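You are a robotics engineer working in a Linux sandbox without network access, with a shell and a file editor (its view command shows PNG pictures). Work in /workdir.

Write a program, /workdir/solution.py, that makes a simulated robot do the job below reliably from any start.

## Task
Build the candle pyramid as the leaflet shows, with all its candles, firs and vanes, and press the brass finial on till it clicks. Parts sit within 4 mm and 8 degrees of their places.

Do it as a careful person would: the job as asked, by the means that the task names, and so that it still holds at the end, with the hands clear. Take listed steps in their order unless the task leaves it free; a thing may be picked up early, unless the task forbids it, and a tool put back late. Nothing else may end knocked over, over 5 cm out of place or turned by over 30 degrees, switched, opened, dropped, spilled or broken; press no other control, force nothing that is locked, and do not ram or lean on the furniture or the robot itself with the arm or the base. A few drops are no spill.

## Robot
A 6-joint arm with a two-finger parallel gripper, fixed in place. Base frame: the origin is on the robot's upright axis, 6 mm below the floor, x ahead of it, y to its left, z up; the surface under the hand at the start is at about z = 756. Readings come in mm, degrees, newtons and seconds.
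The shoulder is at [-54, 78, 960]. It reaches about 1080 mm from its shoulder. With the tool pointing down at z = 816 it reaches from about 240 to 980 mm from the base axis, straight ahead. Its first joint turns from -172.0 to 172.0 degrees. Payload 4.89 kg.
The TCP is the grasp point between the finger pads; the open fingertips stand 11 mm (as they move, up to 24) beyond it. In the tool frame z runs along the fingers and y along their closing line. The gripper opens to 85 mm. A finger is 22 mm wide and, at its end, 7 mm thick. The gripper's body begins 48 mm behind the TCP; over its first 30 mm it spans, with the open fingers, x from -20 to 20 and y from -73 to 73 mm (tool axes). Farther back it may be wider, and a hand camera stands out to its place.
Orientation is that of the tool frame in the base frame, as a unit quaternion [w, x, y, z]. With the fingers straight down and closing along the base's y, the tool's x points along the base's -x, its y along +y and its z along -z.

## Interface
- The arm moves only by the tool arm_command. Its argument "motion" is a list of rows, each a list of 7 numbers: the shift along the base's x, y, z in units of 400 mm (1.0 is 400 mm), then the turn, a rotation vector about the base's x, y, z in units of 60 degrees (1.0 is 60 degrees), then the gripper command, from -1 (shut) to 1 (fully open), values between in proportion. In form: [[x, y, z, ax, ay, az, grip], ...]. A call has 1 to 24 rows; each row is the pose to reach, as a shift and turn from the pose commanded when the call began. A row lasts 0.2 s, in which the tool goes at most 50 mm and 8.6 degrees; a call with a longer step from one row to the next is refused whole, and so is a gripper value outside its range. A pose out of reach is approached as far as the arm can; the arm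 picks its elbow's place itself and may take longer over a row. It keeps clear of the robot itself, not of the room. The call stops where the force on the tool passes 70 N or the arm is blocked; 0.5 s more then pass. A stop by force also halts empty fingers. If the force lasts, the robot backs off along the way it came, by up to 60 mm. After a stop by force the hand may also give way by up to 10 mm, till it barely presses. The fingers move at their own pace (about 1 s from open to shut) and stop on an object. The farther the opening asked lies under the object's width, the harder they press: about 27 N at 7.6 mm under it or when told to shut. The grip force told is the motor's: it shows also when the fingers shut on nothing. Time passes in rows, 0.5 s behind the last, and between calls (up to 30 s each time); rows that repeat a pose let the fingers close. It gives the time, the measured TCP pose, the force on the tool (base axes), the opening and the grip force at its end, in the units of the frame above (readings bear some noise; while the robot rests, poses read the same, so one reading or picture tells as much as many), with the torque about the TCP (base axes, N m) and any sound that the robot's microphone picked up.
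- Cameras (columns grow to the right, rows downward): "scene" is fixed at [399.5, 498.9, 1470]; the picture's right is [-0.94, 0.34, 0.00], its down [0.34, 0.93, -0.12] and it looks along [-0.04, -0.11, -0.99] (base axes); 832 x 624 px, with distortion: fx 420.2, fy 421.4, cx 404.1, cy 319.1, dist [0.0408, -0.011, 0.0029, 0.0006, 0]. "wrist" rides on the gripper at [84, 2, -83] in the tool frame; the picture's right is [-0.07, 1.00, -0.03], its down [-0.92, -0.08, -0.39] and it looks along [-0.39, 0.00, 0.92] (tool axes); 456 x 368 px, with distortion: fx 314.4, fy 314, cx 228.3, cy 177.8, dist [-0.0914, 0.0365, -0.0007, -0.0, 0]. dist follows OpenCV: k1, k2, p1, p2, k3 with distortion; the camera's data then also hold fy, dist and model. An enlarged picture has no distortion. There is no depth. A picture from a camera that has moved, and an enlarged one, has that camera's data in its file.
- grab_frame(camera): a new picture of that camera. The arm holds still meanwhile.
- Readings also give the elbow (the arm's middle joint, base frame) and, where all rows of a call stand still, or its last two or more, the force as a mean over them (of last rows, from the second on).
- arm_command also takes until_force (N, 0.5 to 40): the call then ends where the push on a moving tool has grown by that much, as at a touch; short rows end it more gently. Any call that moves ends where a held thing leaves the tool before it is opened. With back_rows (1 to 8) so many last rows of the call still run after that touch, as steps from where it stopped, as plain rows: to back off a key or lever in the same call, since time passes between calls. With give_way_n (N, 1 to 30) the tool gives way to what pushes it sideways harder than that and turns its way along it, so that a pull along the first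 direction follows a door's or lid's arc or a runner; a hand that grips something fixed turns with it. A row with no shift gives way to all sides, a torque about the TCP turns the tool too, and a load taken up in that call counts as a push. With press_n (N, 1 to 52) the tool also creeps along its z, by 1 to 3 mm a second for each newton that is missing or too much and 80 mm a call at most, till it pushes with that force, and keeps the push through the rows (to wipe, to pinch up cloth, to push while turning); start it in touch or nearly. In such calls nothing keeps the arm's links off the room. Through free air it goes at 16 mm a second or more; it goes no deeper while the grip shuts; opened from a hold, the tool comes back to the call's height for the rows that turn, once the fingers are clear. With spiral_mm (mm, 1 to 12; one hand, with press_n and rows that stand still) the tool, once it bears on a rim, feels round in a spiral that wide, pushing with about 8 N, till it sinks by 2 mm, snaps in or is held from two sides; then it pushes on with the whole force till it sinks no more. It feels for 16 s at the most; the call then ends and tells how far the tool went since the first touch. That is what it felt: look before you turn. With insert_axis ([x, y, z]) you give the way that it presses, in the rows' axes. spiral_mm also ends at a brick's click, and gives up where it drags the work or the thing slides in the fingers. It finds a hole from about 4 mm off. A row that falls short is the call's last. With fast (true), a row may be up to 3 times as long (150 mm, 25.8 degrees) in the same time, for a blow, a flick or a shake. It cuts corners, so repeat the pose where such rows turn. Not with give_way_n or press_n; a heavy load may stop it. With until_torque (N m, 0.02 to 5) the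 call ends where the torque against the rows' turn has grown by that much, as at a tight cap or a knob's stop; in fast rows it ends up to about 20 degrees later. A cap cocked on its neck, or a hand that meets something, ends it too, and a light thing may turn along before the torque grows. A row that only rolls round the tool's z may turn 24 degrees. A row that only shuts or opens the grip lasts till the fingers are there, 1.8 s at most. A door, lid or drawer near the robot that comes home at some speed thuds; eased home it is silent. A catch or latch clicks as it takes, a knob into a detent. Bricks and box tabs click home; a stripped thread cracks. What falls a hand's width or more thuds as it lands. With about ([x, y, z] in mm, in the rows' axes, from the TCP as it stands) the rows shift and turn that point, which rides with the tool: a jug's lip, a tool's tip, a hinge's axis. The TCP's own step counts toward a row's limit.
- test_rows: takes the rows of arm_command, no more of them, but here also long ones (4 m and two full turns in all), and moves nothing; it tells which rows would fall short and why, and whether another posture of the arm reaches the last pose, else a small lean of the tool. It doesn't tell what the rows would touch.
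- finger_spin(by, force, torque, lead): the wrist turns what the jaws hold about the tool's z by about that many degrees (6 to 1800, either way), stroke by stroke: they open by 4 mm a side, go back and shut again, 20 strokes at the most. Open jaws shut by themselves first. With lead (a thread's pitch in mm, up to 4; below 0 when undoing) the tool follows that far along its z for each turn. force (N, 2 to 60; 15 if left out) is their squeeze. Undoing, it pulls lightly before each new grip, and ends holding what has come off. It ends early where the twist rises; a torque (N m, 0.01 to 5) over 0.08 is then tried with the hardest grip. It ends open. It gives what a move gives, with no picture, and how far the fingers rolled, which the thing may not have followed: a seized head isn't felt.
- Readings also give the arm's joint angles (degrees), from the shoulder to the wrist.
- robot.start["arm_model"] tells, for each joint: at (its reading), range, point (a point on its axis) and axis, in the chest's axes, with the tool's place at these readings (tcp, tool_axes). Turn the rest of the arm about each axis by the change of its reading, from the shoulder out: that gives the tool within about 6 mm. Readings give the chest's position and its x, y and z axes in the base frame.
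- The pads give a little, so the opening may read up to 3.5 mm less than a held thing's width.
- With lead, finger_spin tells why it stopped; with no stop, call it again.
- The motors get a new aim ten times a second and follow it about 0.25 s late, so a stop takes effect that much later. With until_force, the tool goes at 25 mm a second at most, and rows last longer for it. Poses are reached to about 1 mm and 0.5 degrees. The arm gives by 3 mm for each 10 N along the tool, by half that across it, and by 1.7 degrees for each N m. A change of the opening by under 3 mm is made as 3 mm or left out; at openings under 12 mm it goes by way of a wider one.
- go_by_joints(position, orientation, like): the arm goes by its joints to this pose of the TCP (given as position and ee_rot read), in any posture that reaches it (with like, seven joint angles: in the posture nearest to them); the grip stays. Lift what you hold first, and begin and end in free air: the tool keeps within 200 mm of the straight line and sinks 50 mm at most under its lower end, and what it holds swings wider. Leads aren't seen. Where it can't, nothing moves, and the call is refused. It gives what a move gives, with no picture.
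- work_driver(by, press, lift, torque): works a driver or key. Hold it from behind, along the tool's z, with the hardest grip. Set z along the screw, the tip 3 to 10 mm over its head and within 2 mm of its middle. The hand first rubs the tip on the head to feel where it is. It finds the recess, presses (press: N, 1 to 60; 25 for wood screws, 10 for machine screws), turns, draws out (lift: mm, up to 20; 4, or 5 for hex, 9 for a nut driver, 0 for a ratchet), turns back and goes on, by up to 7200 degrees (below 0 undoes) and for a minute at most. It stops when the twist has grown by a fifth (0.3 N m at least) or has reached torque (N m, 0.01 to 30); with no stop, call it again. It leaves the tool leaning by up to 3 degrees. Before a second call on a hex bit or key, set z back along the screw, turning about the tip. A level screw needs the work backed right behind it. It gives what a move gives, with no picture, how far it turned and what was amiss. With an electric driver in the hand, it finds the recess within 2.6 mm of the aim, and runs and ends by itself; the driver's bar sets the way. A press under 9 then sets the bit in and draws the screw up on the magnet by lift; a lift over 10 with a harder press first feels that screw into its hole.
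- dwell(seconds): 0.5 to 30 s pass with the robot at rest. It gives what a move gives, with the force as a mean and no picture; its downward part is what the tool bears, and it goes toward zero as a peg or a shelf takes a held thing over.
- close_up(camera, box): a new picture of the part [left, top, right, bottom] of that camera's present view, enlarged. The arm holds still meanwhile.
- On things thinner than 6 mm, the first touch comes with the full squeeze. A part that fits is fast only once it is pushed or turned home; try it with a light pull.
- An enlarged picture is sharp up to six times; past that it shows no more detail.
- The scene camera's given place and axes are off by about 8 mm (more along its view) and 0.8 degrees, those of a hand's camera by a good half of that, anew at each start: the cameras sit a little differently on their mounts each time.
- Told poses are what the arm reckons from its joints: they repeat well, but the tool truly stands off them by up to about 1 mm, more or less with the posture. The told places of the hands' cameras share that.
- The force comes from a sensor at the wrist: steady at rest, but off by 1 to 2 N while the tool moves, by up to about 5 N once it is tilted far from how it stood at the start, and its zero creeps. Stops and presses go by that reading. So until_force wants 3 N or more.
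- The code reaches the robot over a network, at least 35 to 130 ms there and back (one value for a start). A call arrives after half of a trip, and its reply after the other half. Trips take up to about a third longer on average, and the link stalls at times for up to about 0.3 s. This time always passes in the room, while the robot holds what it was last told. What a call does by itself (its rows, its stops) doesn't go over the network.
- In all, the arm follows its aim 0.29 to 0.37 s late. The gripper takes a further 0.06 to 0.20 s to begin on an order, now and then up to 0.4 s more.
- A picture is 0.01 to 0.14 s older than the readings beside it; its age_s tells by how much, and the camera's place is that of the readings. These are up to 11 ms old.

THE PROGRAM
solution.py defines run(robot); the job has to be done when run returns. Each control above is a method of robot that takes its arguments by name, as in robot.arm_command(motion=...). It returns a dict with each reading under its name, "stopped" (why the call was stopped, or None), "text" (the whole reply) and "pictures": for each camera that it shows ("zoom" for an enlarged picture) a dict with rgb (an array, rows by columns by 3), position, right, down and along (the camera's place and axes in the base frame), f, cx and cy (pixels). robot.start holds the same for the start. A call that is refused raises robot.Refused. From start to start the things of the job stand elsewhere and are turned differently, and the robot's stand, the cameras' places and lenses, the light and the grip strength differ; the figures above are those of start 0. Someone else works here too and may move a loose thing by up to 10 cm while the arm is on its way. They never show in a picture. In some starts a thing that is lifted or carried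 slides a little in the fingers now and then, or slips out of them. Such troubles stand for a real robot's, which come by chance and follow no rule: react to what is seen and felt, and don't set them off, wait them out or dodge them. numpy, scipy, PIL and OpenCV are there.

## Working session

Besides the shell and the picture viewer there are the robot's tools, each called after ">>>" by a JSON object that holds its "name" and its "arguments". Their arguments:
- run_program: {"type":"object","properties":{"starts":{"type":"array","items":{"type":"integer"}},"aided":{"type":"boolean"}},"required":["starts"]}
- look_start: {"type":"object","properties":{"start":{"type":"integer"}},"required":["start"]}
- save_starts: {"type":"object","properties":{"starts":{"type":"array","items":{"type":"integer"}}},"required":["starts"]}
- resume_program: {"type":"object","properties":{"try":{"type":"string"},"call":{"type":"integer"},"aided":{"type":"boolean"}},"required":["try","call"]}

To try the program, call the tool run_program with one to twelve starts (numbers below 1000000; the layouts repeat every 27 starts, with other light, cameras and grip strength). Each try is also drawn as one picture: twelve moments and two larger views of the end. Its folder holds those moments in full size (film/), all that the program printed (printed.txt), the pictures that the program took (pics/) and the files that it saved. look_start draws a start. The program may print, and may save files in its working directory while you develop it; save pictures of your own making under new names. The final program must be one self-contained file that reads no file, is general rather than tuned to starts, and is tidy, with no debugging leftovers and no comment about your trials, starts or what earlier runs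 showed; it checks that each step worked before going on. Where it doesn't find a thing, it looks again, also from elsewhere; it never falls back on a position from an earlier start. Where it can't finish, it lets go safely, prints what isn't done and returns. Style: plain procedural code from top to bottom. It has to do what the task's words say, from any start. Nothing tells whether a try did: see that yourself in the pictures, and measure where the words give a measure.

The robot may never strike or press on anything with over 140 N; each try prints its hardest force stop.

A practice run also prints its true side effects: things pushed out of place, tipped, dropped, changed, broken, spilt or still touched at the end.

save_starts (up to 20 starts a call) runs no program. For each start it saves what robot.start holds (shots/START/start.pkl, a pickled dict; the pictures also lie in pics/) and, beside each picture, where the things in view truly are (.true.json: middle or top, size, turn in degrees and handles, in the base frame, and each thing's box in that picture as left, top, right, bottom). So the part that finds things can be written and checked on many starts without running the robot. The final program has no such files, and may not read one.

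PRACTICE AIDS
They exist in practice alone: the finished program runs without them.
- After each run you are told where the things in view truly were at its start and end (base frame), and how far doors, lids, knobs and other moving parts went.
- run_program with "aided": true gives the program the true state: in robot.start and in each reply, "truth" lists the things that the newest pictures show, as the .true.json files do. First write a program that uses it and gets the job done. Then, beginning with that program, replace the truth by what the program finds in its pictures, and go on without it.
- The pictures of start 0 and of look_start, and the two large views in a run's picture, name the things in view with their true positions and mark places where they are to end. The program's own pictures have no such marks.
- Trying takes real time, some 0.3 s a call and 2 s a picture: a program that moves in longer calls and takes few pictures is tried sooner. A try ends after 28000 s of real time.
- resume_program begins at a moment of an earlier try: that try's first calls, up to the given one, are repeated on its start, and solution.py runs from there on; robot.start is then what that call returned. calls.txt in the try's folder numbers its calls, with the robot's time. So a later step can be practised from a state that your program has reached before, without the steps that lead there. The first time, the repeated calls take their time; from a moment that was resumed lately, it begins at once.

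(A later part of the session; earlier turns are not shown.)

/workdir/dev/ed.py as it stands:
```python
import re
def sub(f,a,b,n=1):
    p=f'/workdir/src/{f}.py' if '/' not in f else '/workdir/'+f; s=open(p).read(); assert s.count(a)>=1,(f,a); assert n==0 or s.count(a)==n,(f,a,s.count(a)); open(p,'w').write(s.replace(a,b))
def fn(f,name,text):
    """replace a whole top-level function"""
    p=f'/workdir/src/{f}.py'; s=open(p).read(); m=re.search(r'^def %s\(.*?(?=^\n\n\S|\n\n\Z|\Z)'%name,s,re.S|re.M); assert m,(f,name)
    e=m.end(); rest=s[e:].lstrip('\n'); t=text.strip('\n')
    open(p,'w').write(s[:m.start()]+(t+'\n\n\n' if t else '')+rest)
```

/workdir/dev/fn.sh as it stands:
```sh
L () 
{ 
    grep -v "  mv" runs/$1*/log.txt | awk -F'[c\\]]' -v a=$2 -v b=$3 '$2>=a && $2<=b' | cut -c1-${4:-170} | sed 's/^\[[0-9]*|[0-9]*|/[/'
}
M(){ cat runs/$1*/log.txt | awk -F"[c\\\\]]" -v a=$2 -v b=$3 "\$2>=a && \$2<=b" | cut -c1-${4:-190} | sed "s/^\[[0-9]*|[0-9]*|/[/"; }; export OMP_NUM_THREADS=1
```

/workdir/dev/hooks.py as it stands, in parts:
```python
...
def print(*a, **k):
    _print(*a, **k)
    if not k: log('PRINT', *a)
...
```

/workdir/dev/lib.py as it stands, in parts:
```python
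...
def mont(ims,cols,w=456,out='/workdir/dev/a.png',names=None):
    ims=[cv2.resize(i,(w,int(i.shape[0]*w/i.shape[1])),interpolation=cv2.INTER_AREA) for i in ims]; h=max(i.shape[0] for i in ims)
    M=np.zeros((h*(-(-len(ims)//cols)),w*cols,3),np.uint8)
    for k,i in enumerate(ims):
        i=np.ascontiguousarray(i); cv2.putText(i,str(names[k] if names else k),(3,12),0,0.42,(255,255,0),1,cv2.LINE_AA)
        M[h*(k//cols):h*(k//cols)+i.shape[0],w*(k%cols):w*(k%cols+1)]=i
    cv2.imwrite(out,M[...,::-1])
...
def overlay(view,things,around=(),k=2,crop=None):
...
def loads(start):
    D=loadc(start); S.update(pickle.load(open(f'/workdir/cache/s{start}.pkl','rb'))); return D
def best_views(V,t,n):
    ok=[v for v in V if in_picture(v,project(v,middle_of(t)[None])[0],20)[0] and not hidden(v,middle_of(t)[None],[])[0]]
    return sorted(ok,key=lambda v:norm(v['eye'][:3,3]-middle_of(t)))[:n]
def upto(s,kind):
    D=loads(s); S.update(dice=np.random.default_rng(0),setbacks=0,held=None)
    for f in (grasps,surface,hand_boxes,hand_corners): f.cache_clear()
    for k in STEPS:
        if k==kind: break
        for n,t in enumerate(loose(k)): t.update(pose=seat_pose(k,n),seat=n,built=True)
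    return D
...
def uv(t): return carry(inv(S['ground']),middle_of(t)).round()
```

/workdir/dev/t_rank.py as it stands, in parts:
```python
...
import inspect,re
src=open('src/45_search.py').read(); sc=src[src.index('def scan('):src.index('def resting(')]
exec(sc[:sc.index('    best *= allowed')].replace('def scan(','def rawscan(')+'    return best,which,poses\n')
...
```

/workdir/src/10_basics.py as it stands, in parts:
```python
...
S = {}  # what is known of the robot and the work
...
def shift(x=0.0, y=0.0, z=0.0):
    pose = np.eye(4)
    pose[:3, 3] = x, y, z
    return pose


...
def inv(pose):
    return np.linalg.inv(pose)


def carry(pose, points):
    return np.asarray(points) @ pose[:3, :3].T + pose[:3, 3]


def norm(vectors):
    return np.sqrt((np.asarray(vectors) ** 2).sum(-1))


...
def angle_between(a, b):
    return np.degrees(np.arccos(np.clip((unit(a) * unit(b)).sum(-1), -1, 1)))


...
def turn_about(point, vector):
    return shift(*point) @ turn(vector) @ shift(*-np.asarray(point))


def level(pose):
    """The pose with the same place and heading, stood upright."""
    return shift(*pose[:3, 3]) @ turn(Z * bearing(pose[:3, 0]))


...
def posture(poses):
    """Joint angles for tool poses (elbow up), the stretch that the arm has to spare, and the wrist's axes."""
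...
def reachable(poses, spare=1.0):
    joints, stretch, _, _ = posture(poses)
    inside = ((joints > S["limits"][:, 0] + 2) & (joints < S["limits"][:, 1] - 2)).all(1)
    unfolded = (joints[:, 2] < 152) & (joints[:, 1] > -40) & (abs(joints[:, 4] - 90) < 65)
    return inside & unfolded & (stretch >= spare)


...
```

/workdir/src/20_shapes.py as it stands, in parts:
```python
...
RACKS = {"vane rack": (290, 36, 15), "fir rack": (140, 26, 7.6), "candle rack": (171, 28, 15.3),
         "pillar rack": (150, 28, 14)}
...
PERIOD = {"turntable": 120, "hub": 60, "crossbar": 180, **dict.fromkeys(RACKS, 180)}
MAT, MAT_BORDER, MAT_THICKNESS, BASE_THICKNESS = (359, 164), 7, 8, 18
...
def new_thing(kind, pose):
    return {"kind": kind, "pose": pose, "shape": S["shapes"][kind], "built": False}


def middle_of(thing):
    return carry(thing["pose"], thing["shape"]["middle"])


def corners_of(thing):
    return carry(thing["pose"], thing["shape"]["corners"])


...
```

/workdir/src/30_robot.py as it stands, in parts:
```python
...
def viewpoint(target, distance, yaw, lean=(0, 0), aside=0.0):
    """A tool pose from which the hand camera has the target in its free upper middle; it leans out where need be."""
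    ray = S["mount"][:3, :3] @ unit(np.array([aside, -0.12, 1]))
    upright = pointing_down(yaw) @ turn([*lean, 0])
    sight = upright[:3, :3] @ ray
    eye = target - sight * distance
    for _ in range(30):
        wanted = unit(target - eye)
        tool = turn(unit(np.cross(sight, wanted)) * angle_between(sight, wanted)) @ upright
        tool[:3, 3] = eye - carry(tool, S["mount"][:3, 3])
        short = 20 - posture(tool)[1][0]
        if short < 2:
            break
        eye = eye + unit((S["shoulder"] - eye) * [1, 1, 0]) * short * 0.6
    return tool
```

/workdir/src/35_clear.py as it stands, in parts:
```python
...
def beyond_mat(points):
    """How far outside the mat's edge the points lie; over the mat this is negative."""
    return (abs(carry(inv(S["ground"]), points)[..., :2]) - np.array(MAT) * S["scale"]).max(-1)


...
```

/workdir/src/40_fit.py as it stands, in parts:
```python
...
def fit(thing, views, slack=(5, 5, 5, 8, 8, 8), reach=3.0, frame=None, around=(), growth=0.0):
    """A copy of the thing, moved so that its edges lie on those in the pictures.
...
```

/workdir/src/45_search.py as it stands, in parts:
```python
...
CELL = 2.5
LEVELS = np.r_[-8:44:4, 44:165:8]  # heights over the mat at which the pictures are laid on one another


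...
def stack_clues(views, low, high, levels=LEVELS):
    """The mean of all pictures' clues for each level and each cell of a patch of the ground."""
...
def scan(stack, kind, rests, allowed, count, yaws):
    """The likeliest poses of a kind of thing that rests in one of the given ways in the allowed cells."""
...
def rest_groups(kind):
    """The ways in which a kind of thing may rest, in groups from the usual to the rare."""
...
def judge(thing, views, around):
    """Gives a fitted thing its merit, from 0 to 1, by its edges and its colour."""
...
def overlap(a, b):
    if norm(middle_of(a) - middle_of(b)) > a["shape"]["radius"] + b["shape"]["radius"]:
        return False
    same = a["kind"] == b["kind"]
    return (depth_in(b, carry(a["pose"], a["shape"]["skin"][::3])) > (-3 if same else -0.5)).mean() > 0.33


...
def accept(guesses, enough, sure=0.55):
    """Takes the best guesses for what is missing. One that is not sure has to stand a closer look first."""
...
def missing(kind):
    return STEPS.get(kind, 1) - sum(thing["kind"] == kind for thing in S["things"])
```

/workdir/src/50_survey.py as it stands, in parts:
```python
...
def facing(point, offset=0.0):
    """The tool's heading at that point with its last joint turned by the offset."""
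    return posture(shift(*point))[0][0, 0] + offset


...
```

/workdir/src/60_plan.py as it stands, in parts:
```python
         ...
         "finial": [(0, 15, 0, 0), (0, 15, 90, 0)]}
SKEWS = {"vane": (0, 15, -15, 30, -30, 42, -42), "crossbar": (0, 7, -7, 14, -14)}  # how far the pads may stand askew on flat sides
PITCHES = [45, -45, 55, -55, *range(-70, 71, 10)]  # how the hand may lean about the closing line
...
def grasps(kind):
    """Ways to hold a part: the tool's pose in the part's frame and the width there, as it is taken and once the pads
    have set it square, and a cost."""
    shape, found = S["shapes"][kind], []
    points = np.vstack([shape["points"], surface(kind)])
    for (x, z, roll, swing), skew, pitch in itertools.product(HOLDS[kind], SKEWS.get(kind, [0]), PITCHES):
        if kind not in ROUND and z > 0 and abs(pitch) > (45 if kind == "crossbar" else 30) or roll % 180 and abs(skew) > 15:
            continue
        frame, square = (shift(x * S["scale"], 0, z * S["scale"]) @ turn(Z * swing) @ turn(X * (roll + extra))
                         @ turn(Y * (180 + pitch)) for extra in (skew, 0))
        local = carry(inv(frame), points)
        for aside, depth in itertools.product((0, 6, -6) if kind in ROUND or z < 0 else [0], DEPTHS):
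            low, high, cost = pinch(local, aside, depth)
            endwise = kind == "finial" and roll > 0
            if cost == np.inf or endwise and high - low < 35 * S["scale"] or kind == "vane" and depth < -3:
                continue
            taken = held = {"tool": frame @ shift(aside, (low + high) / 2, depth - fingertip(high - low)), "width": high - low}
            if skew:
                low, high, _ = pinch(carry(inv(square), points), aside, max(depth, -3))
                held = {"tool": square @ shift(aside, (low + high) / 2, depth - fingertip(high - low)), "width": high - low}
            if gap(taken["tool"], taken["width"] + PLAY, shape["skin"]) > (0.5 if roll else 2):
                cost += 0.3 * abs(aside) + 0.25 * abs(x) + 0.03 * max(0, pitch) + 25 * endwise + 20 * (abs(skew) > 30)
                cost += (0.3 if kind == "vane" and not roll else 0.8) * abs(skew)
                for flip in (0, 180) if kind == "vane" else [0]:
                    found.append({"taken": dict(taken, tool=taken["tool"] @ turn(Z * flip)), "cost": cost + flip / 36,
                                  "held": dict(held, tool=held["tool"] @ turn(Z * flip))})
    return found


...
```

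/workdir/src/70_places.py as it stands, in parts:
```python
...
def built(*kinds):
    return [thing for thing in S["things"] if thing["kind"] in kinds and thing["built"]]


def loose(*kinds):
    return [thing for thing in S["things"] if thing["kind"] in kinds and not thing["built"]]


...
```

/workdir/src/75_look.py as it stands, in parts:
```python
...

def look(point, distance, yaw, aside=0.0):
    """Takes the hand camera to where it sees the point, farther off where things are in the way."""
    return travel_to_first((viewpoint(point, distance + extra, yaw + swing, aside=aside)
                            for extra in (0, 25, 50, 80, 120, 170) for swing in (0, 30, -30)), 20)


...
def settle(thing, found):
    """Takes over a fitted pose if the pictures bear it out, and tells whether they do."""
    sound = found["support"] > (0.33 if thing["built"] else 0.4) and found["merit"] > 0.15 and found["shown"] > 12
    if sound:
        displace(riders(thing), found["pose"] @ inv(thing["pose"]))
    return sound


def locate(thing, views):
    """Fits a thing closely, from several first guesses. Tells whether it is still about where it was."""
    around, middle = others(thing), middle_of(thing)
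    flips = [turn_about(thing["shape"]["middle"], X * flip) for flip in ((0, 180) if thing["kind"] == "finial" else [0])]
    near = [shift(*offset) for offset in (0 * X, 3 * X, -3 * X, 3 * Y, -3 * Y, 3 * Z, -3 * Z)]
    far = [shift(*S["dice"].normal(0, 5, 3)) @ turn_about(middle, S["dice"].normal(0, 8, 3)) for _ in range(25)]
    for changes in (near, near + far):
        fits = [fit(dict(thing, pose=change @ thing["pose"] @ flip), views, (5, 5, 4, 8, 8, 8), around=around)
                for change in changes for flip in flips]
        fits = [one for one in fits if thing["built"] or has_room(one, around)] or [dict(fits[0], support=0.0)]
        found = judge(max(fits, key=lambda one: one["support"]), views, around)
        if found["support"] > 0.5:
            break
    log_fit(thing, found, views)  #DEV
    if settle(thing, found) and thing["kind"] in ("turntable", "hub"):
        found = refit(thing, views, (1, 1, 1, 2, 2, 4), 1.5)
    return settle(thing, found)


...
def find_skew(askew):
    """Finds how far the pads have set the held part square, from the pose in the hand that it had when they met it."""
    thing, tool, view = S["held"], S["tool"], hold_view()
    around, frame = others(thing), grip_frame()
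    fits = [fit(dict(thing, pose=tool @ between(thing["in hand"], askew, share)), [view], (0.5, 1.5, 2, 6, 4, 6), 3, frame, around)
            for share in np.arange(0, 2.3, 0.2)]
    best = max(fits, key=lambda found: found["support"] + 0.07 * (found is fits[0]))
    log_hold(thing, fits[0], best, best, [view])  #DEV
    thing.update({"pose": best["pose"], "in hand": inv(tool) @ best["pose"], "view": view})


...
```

```bash
cd /workdir && . dev/fn.sh && python3 - <<'E'
exec(open('dev/ed.py').read())
# floors from the known things
sub('45_search','LEVELS = np.r_[-8:44:4, 44:165:8]  # heights over the mat at which the pictures are laid on one another\n',
 'LEVELS = np.r_[-8:44:4, 44:190:8]  # heights over the mat at which the pictures are laid on one another\n'
 'TOPS = {"base": 0, "turntable": 8, "crossbar": 12, "hub": 16} | {kind: size[2] for kind, size in RACKS.items()}\n')
fn('45_search','search','''
def floors(stack):
    """The heights over the mat at which a part may have come to rest, each with its cells."""
    cells = carry(S["ground"], np.dstack([stack["cells"], np.zeros(stack["cells"].shape[:2])]))
    found = {0: beyond_mat(cells) < 25, -MAT_THICKNESS: beyond_mat(cells) > -25}
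    for thing in S["things"]:
        local = carry(inv(level(thing["pose"])), cells)[..., :2]
        if thing["kind"] == "leaflet":
            found[-MAT_THICKNESS] &= (abs(local - [0, 200]) > 195).any(-1)
        elif thing["kind"] in TOPS:
            height = 8 * round(((thing["pose"] - S["ground"])[2, 3] + TOPS[thing["kind"]]) / 8)
            extent = thing["shape"]["corners"][:, :2].max(0) + (80 if thing["kind"] == "hub" and built("vane") else 20)
            found[height] = found.get(height, False) | (abs(local) < extent).all(-1)
    return [(height, allowed) for height, allowed in found.items() if allowed.any()]


def search(kinds, views, low, high):
    """Adds to the known things those that are missing, as far as the pictures show them on this patch of ground."""
    stack, leads, guesses = stack_clues(views, low, high), {}, []
    for rarity, enough in enumerate((0.55, 0.33, 0.24)):
        for kind in filter(missing, kinds):
            period = PERIOD.get(kind, 360) if rarity == 0 else 360
            yaws = np.arange(0, period, np.clip(200 // S["shapes"][kind]["radius"], 2, 10))
            rests, count = rest_groups(kind)[rarity], 12 + 3 * missing(kind)
            scans = [found for height, allowed in floors(stack)
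                     for found in scan(stack, kind, shift(z=height) @ rests, allowed, count, yaws)]
            leads[kind, rarity] = [new_thing(kind, pose) for _, pose in sorted(scans, key=lambda found: -found[0])]
        for (kind, _), waiting in leads.items():
            fresh = [thing for thing in waiting if missing(kind) and has_room(thing, S["things"])]
            guesses += [judge(fit(thing, views, (5, 5, 4, 10, 10, 10), around=S["things"]), views, S["things"])
                        for thing in fresh[:2 * missing(kind) + 3]]
            waiting[:] = fresh[2 * missing(kind) + 3:]
        accept(guesses, enough)
''')
fn('45_search','has_room','''
def has_room(thing, around, play=12.0):
    """Whether a thing can be where it is thought to: neither that deep in the ground nor in one of the things round it."""
    corners = corners_of(thing)
    sunk = S["ground"][2, 3] - corners[:, 2] - MAT_THICKNESS * (beyond_mat(corners) > -8)
    return sunk.max() < play and not any(overlap(thing, other) for other in around)
''')
sub('75_look','''    flips = [turn_about(thing["shape"]["middle"], X * flip) for flip in ((0, 180) if thing["kind"] == "finial" else [0])]
''','''    flips = [np.eye(4)]
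    if thing["kind"] in FLIP_HEIGHTS and not thing["built"]:
        flips.append(turn_about(Z * FLIP_HEIGHTS[thing["kind"]] * S["scale"], X * 180))
''')
sub('75_look','has_room(one, around)]','has_room(one, around, 5)]')
sub('75_look','\n\ndef look(','FLIP_HEIGHTS = {"finial": 18, "vane": 5}  # turned over about this height, these look much the same\n\n\ndef look(')
sub('75_look','(0.33 if thing["built"] else 0.4)','(0.33 if thing["built"] else 0.42)')
sub('75_look','np.arange(0, 2.3, 0.2)','np.arange(0, 1.3, 0.2)')
sub('60_plan','(0, 15, -15, 30, -30, 42, -42)','(0, 15, -15, 30, -30)')
sub('60_plan',' + 20 * (abs(skew) > 30)','')
sub('10_basics','(joints[:, 2] < 152) & (joints[:, 1] > -40)','(joints[:, 2] < 157) & (joints[:, 1] > -17)')
sub('30_robot','''        short = 20 - posture(tool)[1][0]
        if short < 2:
            break
''','''        (joints,), (stretch,), _, _ = posture(tool)
        short = max(0, 20 - stretch) + 2 * min(0, joints[1] + 13)
        if abs(short) < 2:
            break
''')
sub('30_robot','it leans out where need be','it leans where need be')
E
grep -n "FLIP_HEIGHTS" -B3 -A2 src/75_look.py | head -12
cat > /tmp/q.py <<'E'
exec(open('/workdir/dev/lib.py').read())
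D=upto(110,'fir')
for t in loose('fir','crossbar','finial','shaft','pillar',*RACKS): print(t['kind'],uv(t),round(norm((middle_of(t)-S['shoulder'])[:2])),(inv(S['ground'])@t['pose'])[:3,2].round(2))
print(carry(inv(S['ground']),S['shoulder']),S['scale'])
t=max(loose('fir'),key=lambda t:norm(middle_of(t)-S['shoulder']))
mont([overlay(v,[t],[]) for v in best_views(D['V'],t,2)],2,700)
bad=0;L=[]
for s in range(108,135):
    D=loads(s); mat=D['mat']
    for off in (115,0,-115):
        for u,v in [(-270, 140), (-240, -70), (0, -80), (240, -70), (280, 110)]:
            tg=carry(mat,[u,v,0]); T=viewpoint(tg,365,facing(tg,off)); bad+=not reachable(T)[0]
            if u==-240: L.append(round(angle_between(T[:3,2],-Z)))
    m=carry(mat,[12,42,17])
    for side in (1,-1):
        for offset, lean in ((150, (0, -12)), (80, (0, 18)), (60, (18, -24)), (0, (0, 20)), (-60, (-18, -24)), (-80, (0, 18))):
            T=viewpoint(m, 330, facing(m, offset * side), (lean[0] * side, lean[1]))
            if not reachable(T)[0]: print(s,side,offset,posture(T)[0].round())
print(bad,L)
E
python3 /tmp/q.py
```

```text
3-# First guesses for a slide in the fingers: sideways, downward and turned about the closing line.
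4-SLIDES = [(0, 0, 0), (0, 3, 0), (0, 7, 0), (0, 12, 0), (3, 1, 0), (-3, 1, 0), (0, 2, 5), (0, 2, -5), (0, 2, 13), (0, 2, -13)]
5-FAR_SLIDES = list(itertools.product((-5, 0, 5), range(-2, 15, 4), range(-63, 64, 9)))
6:FLIP_HEIGHTS = {"finial": 18, "vane": 5}  # turned over about this height, these look much the same
7-
8-
--
78-    """Fits a thing closely, from several first guesses. Tells whether it is still about where it was."""
79-    around, middle = others(thing), middle_of(thing)
80-    flips = [np.eye(4)]
81:    if thing["kind"] in FLIP_HEIGHTS and not thing["built"]:
82:        flips.append(turn_about(Z * FLIP_HEIGHTS[thing["kind"]] * S["scale"], X * 180))
fir rack [151. -61.   4.] 801 [0. 0. 1.]
pillar rack [282. -56.   7.] 903 [-0. -0.  1.]
candle rack [212. -46.   7.] 856 [-0.  0.  1.]
vane rack [-208.    0.    6.] 657 [ 0. -0.  1.]
crossbar [310. 152.   6.] 1064 [-0.02  0.01  1.  ]
fir [367. 111.  18.] 1076 [-0.02 -0.01  1.  ]
fir [ 173. -168.   17.] 748 [ 0.   -0.01  1.  ]
pillar [282. -56.  61.] 903 [-0.  0.  1.]
pillar [ 282. -113.   61.] 869 [-0.  0.  1.]
shaft [302.  -1.  68.] 953 [-0.01 -0.    1.  ]
finial [  -1. -178.    0.] 611 [-0.76 -0.65  0.01]
fir [ 105. -142.   25.] 712 [ 0. -0.  1.]
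[-422.75 -620.36  198.84] 0.9410016982433872
0 [0, 0, 0, 0, 0, 0, 0, 0, 0, 0, 0, 0, 0, 0, 0, 0, 0, 0, 0, 0, 0, 0, 0, 0, 0, 3, 0, 0, 0, 0, 0, 0, 0, 0, 0, 0, 0, 0, 0, 0, 1, 0, 0, 0, 0, 0, 0, 0, 0, 0, 0, 0, 0, 0, 0, 0, 0, 0, 0, 0, 0, 1, 0, 0, 0, 0, 0, 0, 0, 0, 0, 0, 0, 0, 0, 0, 0, 0, 0, 0, 0]
```

View /workdir/dev/a.png

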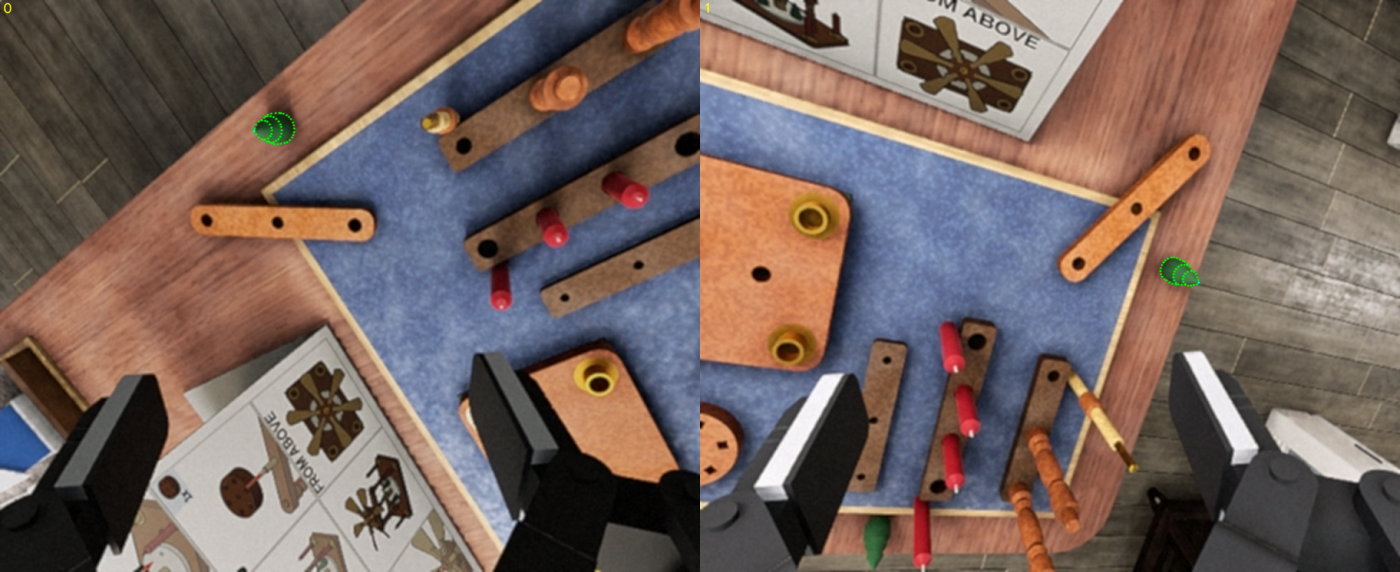

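```bash
cd /workdir && ls && wc -l src/*.py && cat dev/build.sh && cat dev/lib.py && cat dev/t_plan.py
```

```text
__pycache__
cache
dev
pics
runs
shots
solution.py
src
start0
   146 src/10_basics.py
   195 src/20_shapes.py
   117 src/30_robot.py
   105 src/35_clear.py
   155 src/40_fit.py
   207 src/45_search.py
   119 src/50_survey.py
   141 src/60_plan.py
   120 src/70_places.py
    69 src/72_push.py
   244 src/75_look.py
   377 src/80_steps.py
  1995 total
#!/bin/bash
# build.sh -> dev build with logging; build.sh final -> stripped build
cd /workdir
if [ "$1" = final ]; then cat src/*.py | grep -v '#DEV$'; else cat src/*.py dev/hooks.py "$@"; fi | python3 -c "import sys; sys.stdout.write(sys.stdin.read().rstrip()+'\n')" > solution.py; python3 -m py_compile solution.py && wc -l solution.py
import glob,pickle,json,time,sys,os
for _f in sorted(glob.glob('/workdir/src/*.py')): exec(compile(open(_f).read(),_f,'exec'))
np.set_printoptions(suppress=True,linewidth=200,precision=2)
def load(start):
    D=pickle.load(open(sorted(glob.glob(f'/workdir/runs/*_start{start}/survey.pkl'))[-1],'rb')); S.clear(); S.update(D['S']); return D
def mont(ims,cols,w=456,out='/workdir/dev/a.png',names=None):
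    ims=[cv2.resize(i,(w,int(i.shape[0]*w/i.shape[1])),interpolation=cv2.INTER_AREA) for i in ims]; h=max(i.shape[0] for i in ims)
    M=np.zeros((h*(-(-len(ims)//cols)),w*cols,3),np.uint8)
    for k,i in enumerate(ims):
        i=np.ascontiguousarray(i); cv2.putText(i,str(names[k] if names else k),(3,12),0,0.42,(255,255,0),1,cv2.LINE_AA)
        M[h*(k//cols):h*(k//cols)+i.shape[0],w*(k%cols):w*(k%cols+1)]=i
    cv2.imwrite(out,M[...,::-1])
def loadc(start):
    """calibrated survey"""
    D=pickle.load(open(f'/workdir/cache/c{start}.pkl','rb')); S.clear(); S.update(D['S']); [v.update(distance=330) for v in D['V']+D['B']]; return D
def pmap(f,xs):
    import multiprocessing as mp
    cv2.setNumThreads(1)
    with mp.Pool(2) as p: return p.map(f,xs,1)
def overlay(view,things,around=(),k=2,crop=None):
    im=cv2.resize(view['rgb'],None,fx=k,fy=k,interpolation=cv2.INTER_CUBIC)
    for t in things:
        ch,tr=visible_edges(view,t,[a for a in around if a is not t],500)
        for p,w in zip(project(view,carry(t['pose'],t['shape']['points'][ch]))[0],tr):
            cv2.circle(im,tuple((((p+.5)*k-.5)*16).astype(int).tolist()),12,(0,255,0) if w==1 else (0,255,255),-1,cv2.LINE_AA,4)
    if crop is not None:
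        p=project(view,corners_of(crop))[0]*k; c=(p.min(0)+p.max(0))/2; r=int(np.ptp(p,axis=0).max()*.6+8*k)
        im=cv2.getRectSubPix(im,(2*r,2*r),tuple(np.clip(c,0,np.array(im.shape[1::-1])-1).tolist()))
    return im
shapes=make_shapes
def loads(start):
    D=loadc(start); S.update(pickle.load(open(f'/workdir/cache/s{start}.pkl','rb'))); return D
def best_views(V,t,n):
    ok=[v for v in V if in_picture(v,project(v,middle_of(t)[None])[0],20)[0] and not hidden(v,middle_of(t)[None],[])[0]]
    return sorted(ok,key=lambda v:norm(v['eye'][:3,3]-middle_of(t)))[:n]
def upto(s,kind):
    D=loads(s); S.update(dice=np.random.default_rng(0),setbacks=0,held=None)
    for f in (grasps,surface,hand_boxes,hand_corners): f.cache_clear()
    for k in STEPS:
        if k==kind: break
        for n,t in enumerate(loose(k)): t.update(pose=seat_pose(k,n),seat=n,built=True)
    return D
def desc(g): T=g['tool']; return f"c{g['cost']:.0f} p{np.degrees(np.arcsin(T[0,2])):.0f} r{np.degrees(np.arctan2(T[1,2],-T[2,2])):.0f} tip{carry(T,Z*fingertip(g['width'])).round(1)} w{g['width']:.1f}"
def why(t,poses,G=None,n=4,stage='taken'):
    pts=near_obstacles(t,poses); R=[]
    for g in G or grasps(t['kind']):
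        g=dict(g[stage],cost=g['cost'])
        T=poses@g['tool']; c=strain(T)
        for k in np.flatnonzero(c<np.inf):
            w=g['width']; cs=carry(T[k],np.vstack([hand_corners(round(w)),hand_corners(round(w+PLAY))])); gr=over_ground(cs).min()
            if gr<0: R.append((gr-1,gr,0,0,0,g,T[k])); continue
            b=pts[pts[:,2]>cs[:,2].min()]
            a=min(gap(T[k],w,pts),gap(T[k],w+PLAY,pts)); room=min(gap(shift(*way_out(T[k])*r)@T[k],w+PLAY,b) for r in (0,12,28,50,80)) if a>0 else 0
            ag=arm_gap(T[k],b) if room>0 else 0
            R.append((min(gr,a,room,ag/10)+.01*min(gr,2),gr,a,room,ag,g,T[k]))
    print(' reachable',len(R))
    for r in sorted(R,key=lambda r:-r[0])[:n]: print('  ground %.1f gap %.1f room %.1f arm %.0f'%r[1:5],desc(r[5]),'lean %.0f'%angle_between(r[6][:3,2],-Z))
def state(run,call):
    S.clear(); S.update(pickle.load(open(glob.glob(f'/workdir/runs/{run}*/st/{call}.pkl')[0],'rb'))); make_shapes(S['scale'])
    for f in (grasps,surface,hand_boxes,hand_corners): f.cache_clear()
    for t in S['things'] + S['lost']: t['shape'] = S['shapes'][t['kind']]
    S['base'] = S['things'][0]
def uv(t): return carry(inv(S['ground']),middle_of(t)).round()
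exec(open('/workdir/dev/lib.py').read())
def step(kind):
    if not loose(kind): return 'missing NONE,'
    for t in sorted(loose(kind), key=lambda part: (part.get("tries", 0), abs(part["pose"][2, 2]))):
        p=plan_part(t)
        if p: break
    t['tries']=t.get('tries',0)+1
    q=(not p or p['cost']>50 and kind not in ROUND) and plan_push(t)
    if q:
        m=t; m['pushes']=m.get('pushes',0)+1; m['pose']=q['result']; return f"({p and round(p['cost'])})PUSH[{m['kind'][:4]} g{q['gain']:.0f} l{q['length']} /{angle_between(q['start'][:3,2],-Z):.0f}],"
    if not p: return 'NONE,'
    l=angle_between((t['pose']@p['taken'])[:3,2],-Z)
    if 'spot' in p: t['pose']=p['spot']; t['pose']=shift(z=-over_ground(corners_of(t)).min())@t['pose']; t['laid']=True
    else: t.update(pose=seat_pose(kind,p['seat']),seat=p['seat'],built=True)
    return 'r'*('spot' in p)+f"{p['cost']:.0f}"+(f"/{l:.0f}" if l>7 else '')+','
def one(s):
    D=loads(s); S.update(dice=np.random.default_rng(0),setbacks=0,held=None); msg=f'{s}({s%27})'; t0=time.time()
    for f in (grasps,surface,hand_boxes,hand_corners): f.cache_clear()
    for kind in STEPS:
        if kind=='crossbar':
            msg+=' F:'
            for _ in range(3):
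                if not finial_ready() and not msg.endswith('NONE,'): msg+=step('finial')
        msg+=' '+kind[:3]+':'
        for _ in range(STEPS[kind]+3):
            if loose(kind) and not msg.endswith('NONE,'): msg+=step(kind)
        for t in loose(kind): n=free_seats(kind)[0]; t.update(pose=seat_pose(kind,n),seat=n,built=True); msg+='!'
    print(msg+f' t{time.time()-t0:.0f}',flush=True)
if sys.argv[0].endswith('t_plan.py'): pmap(one,[int(a) for a in sys.argv[1:]] or range(108,135))
```

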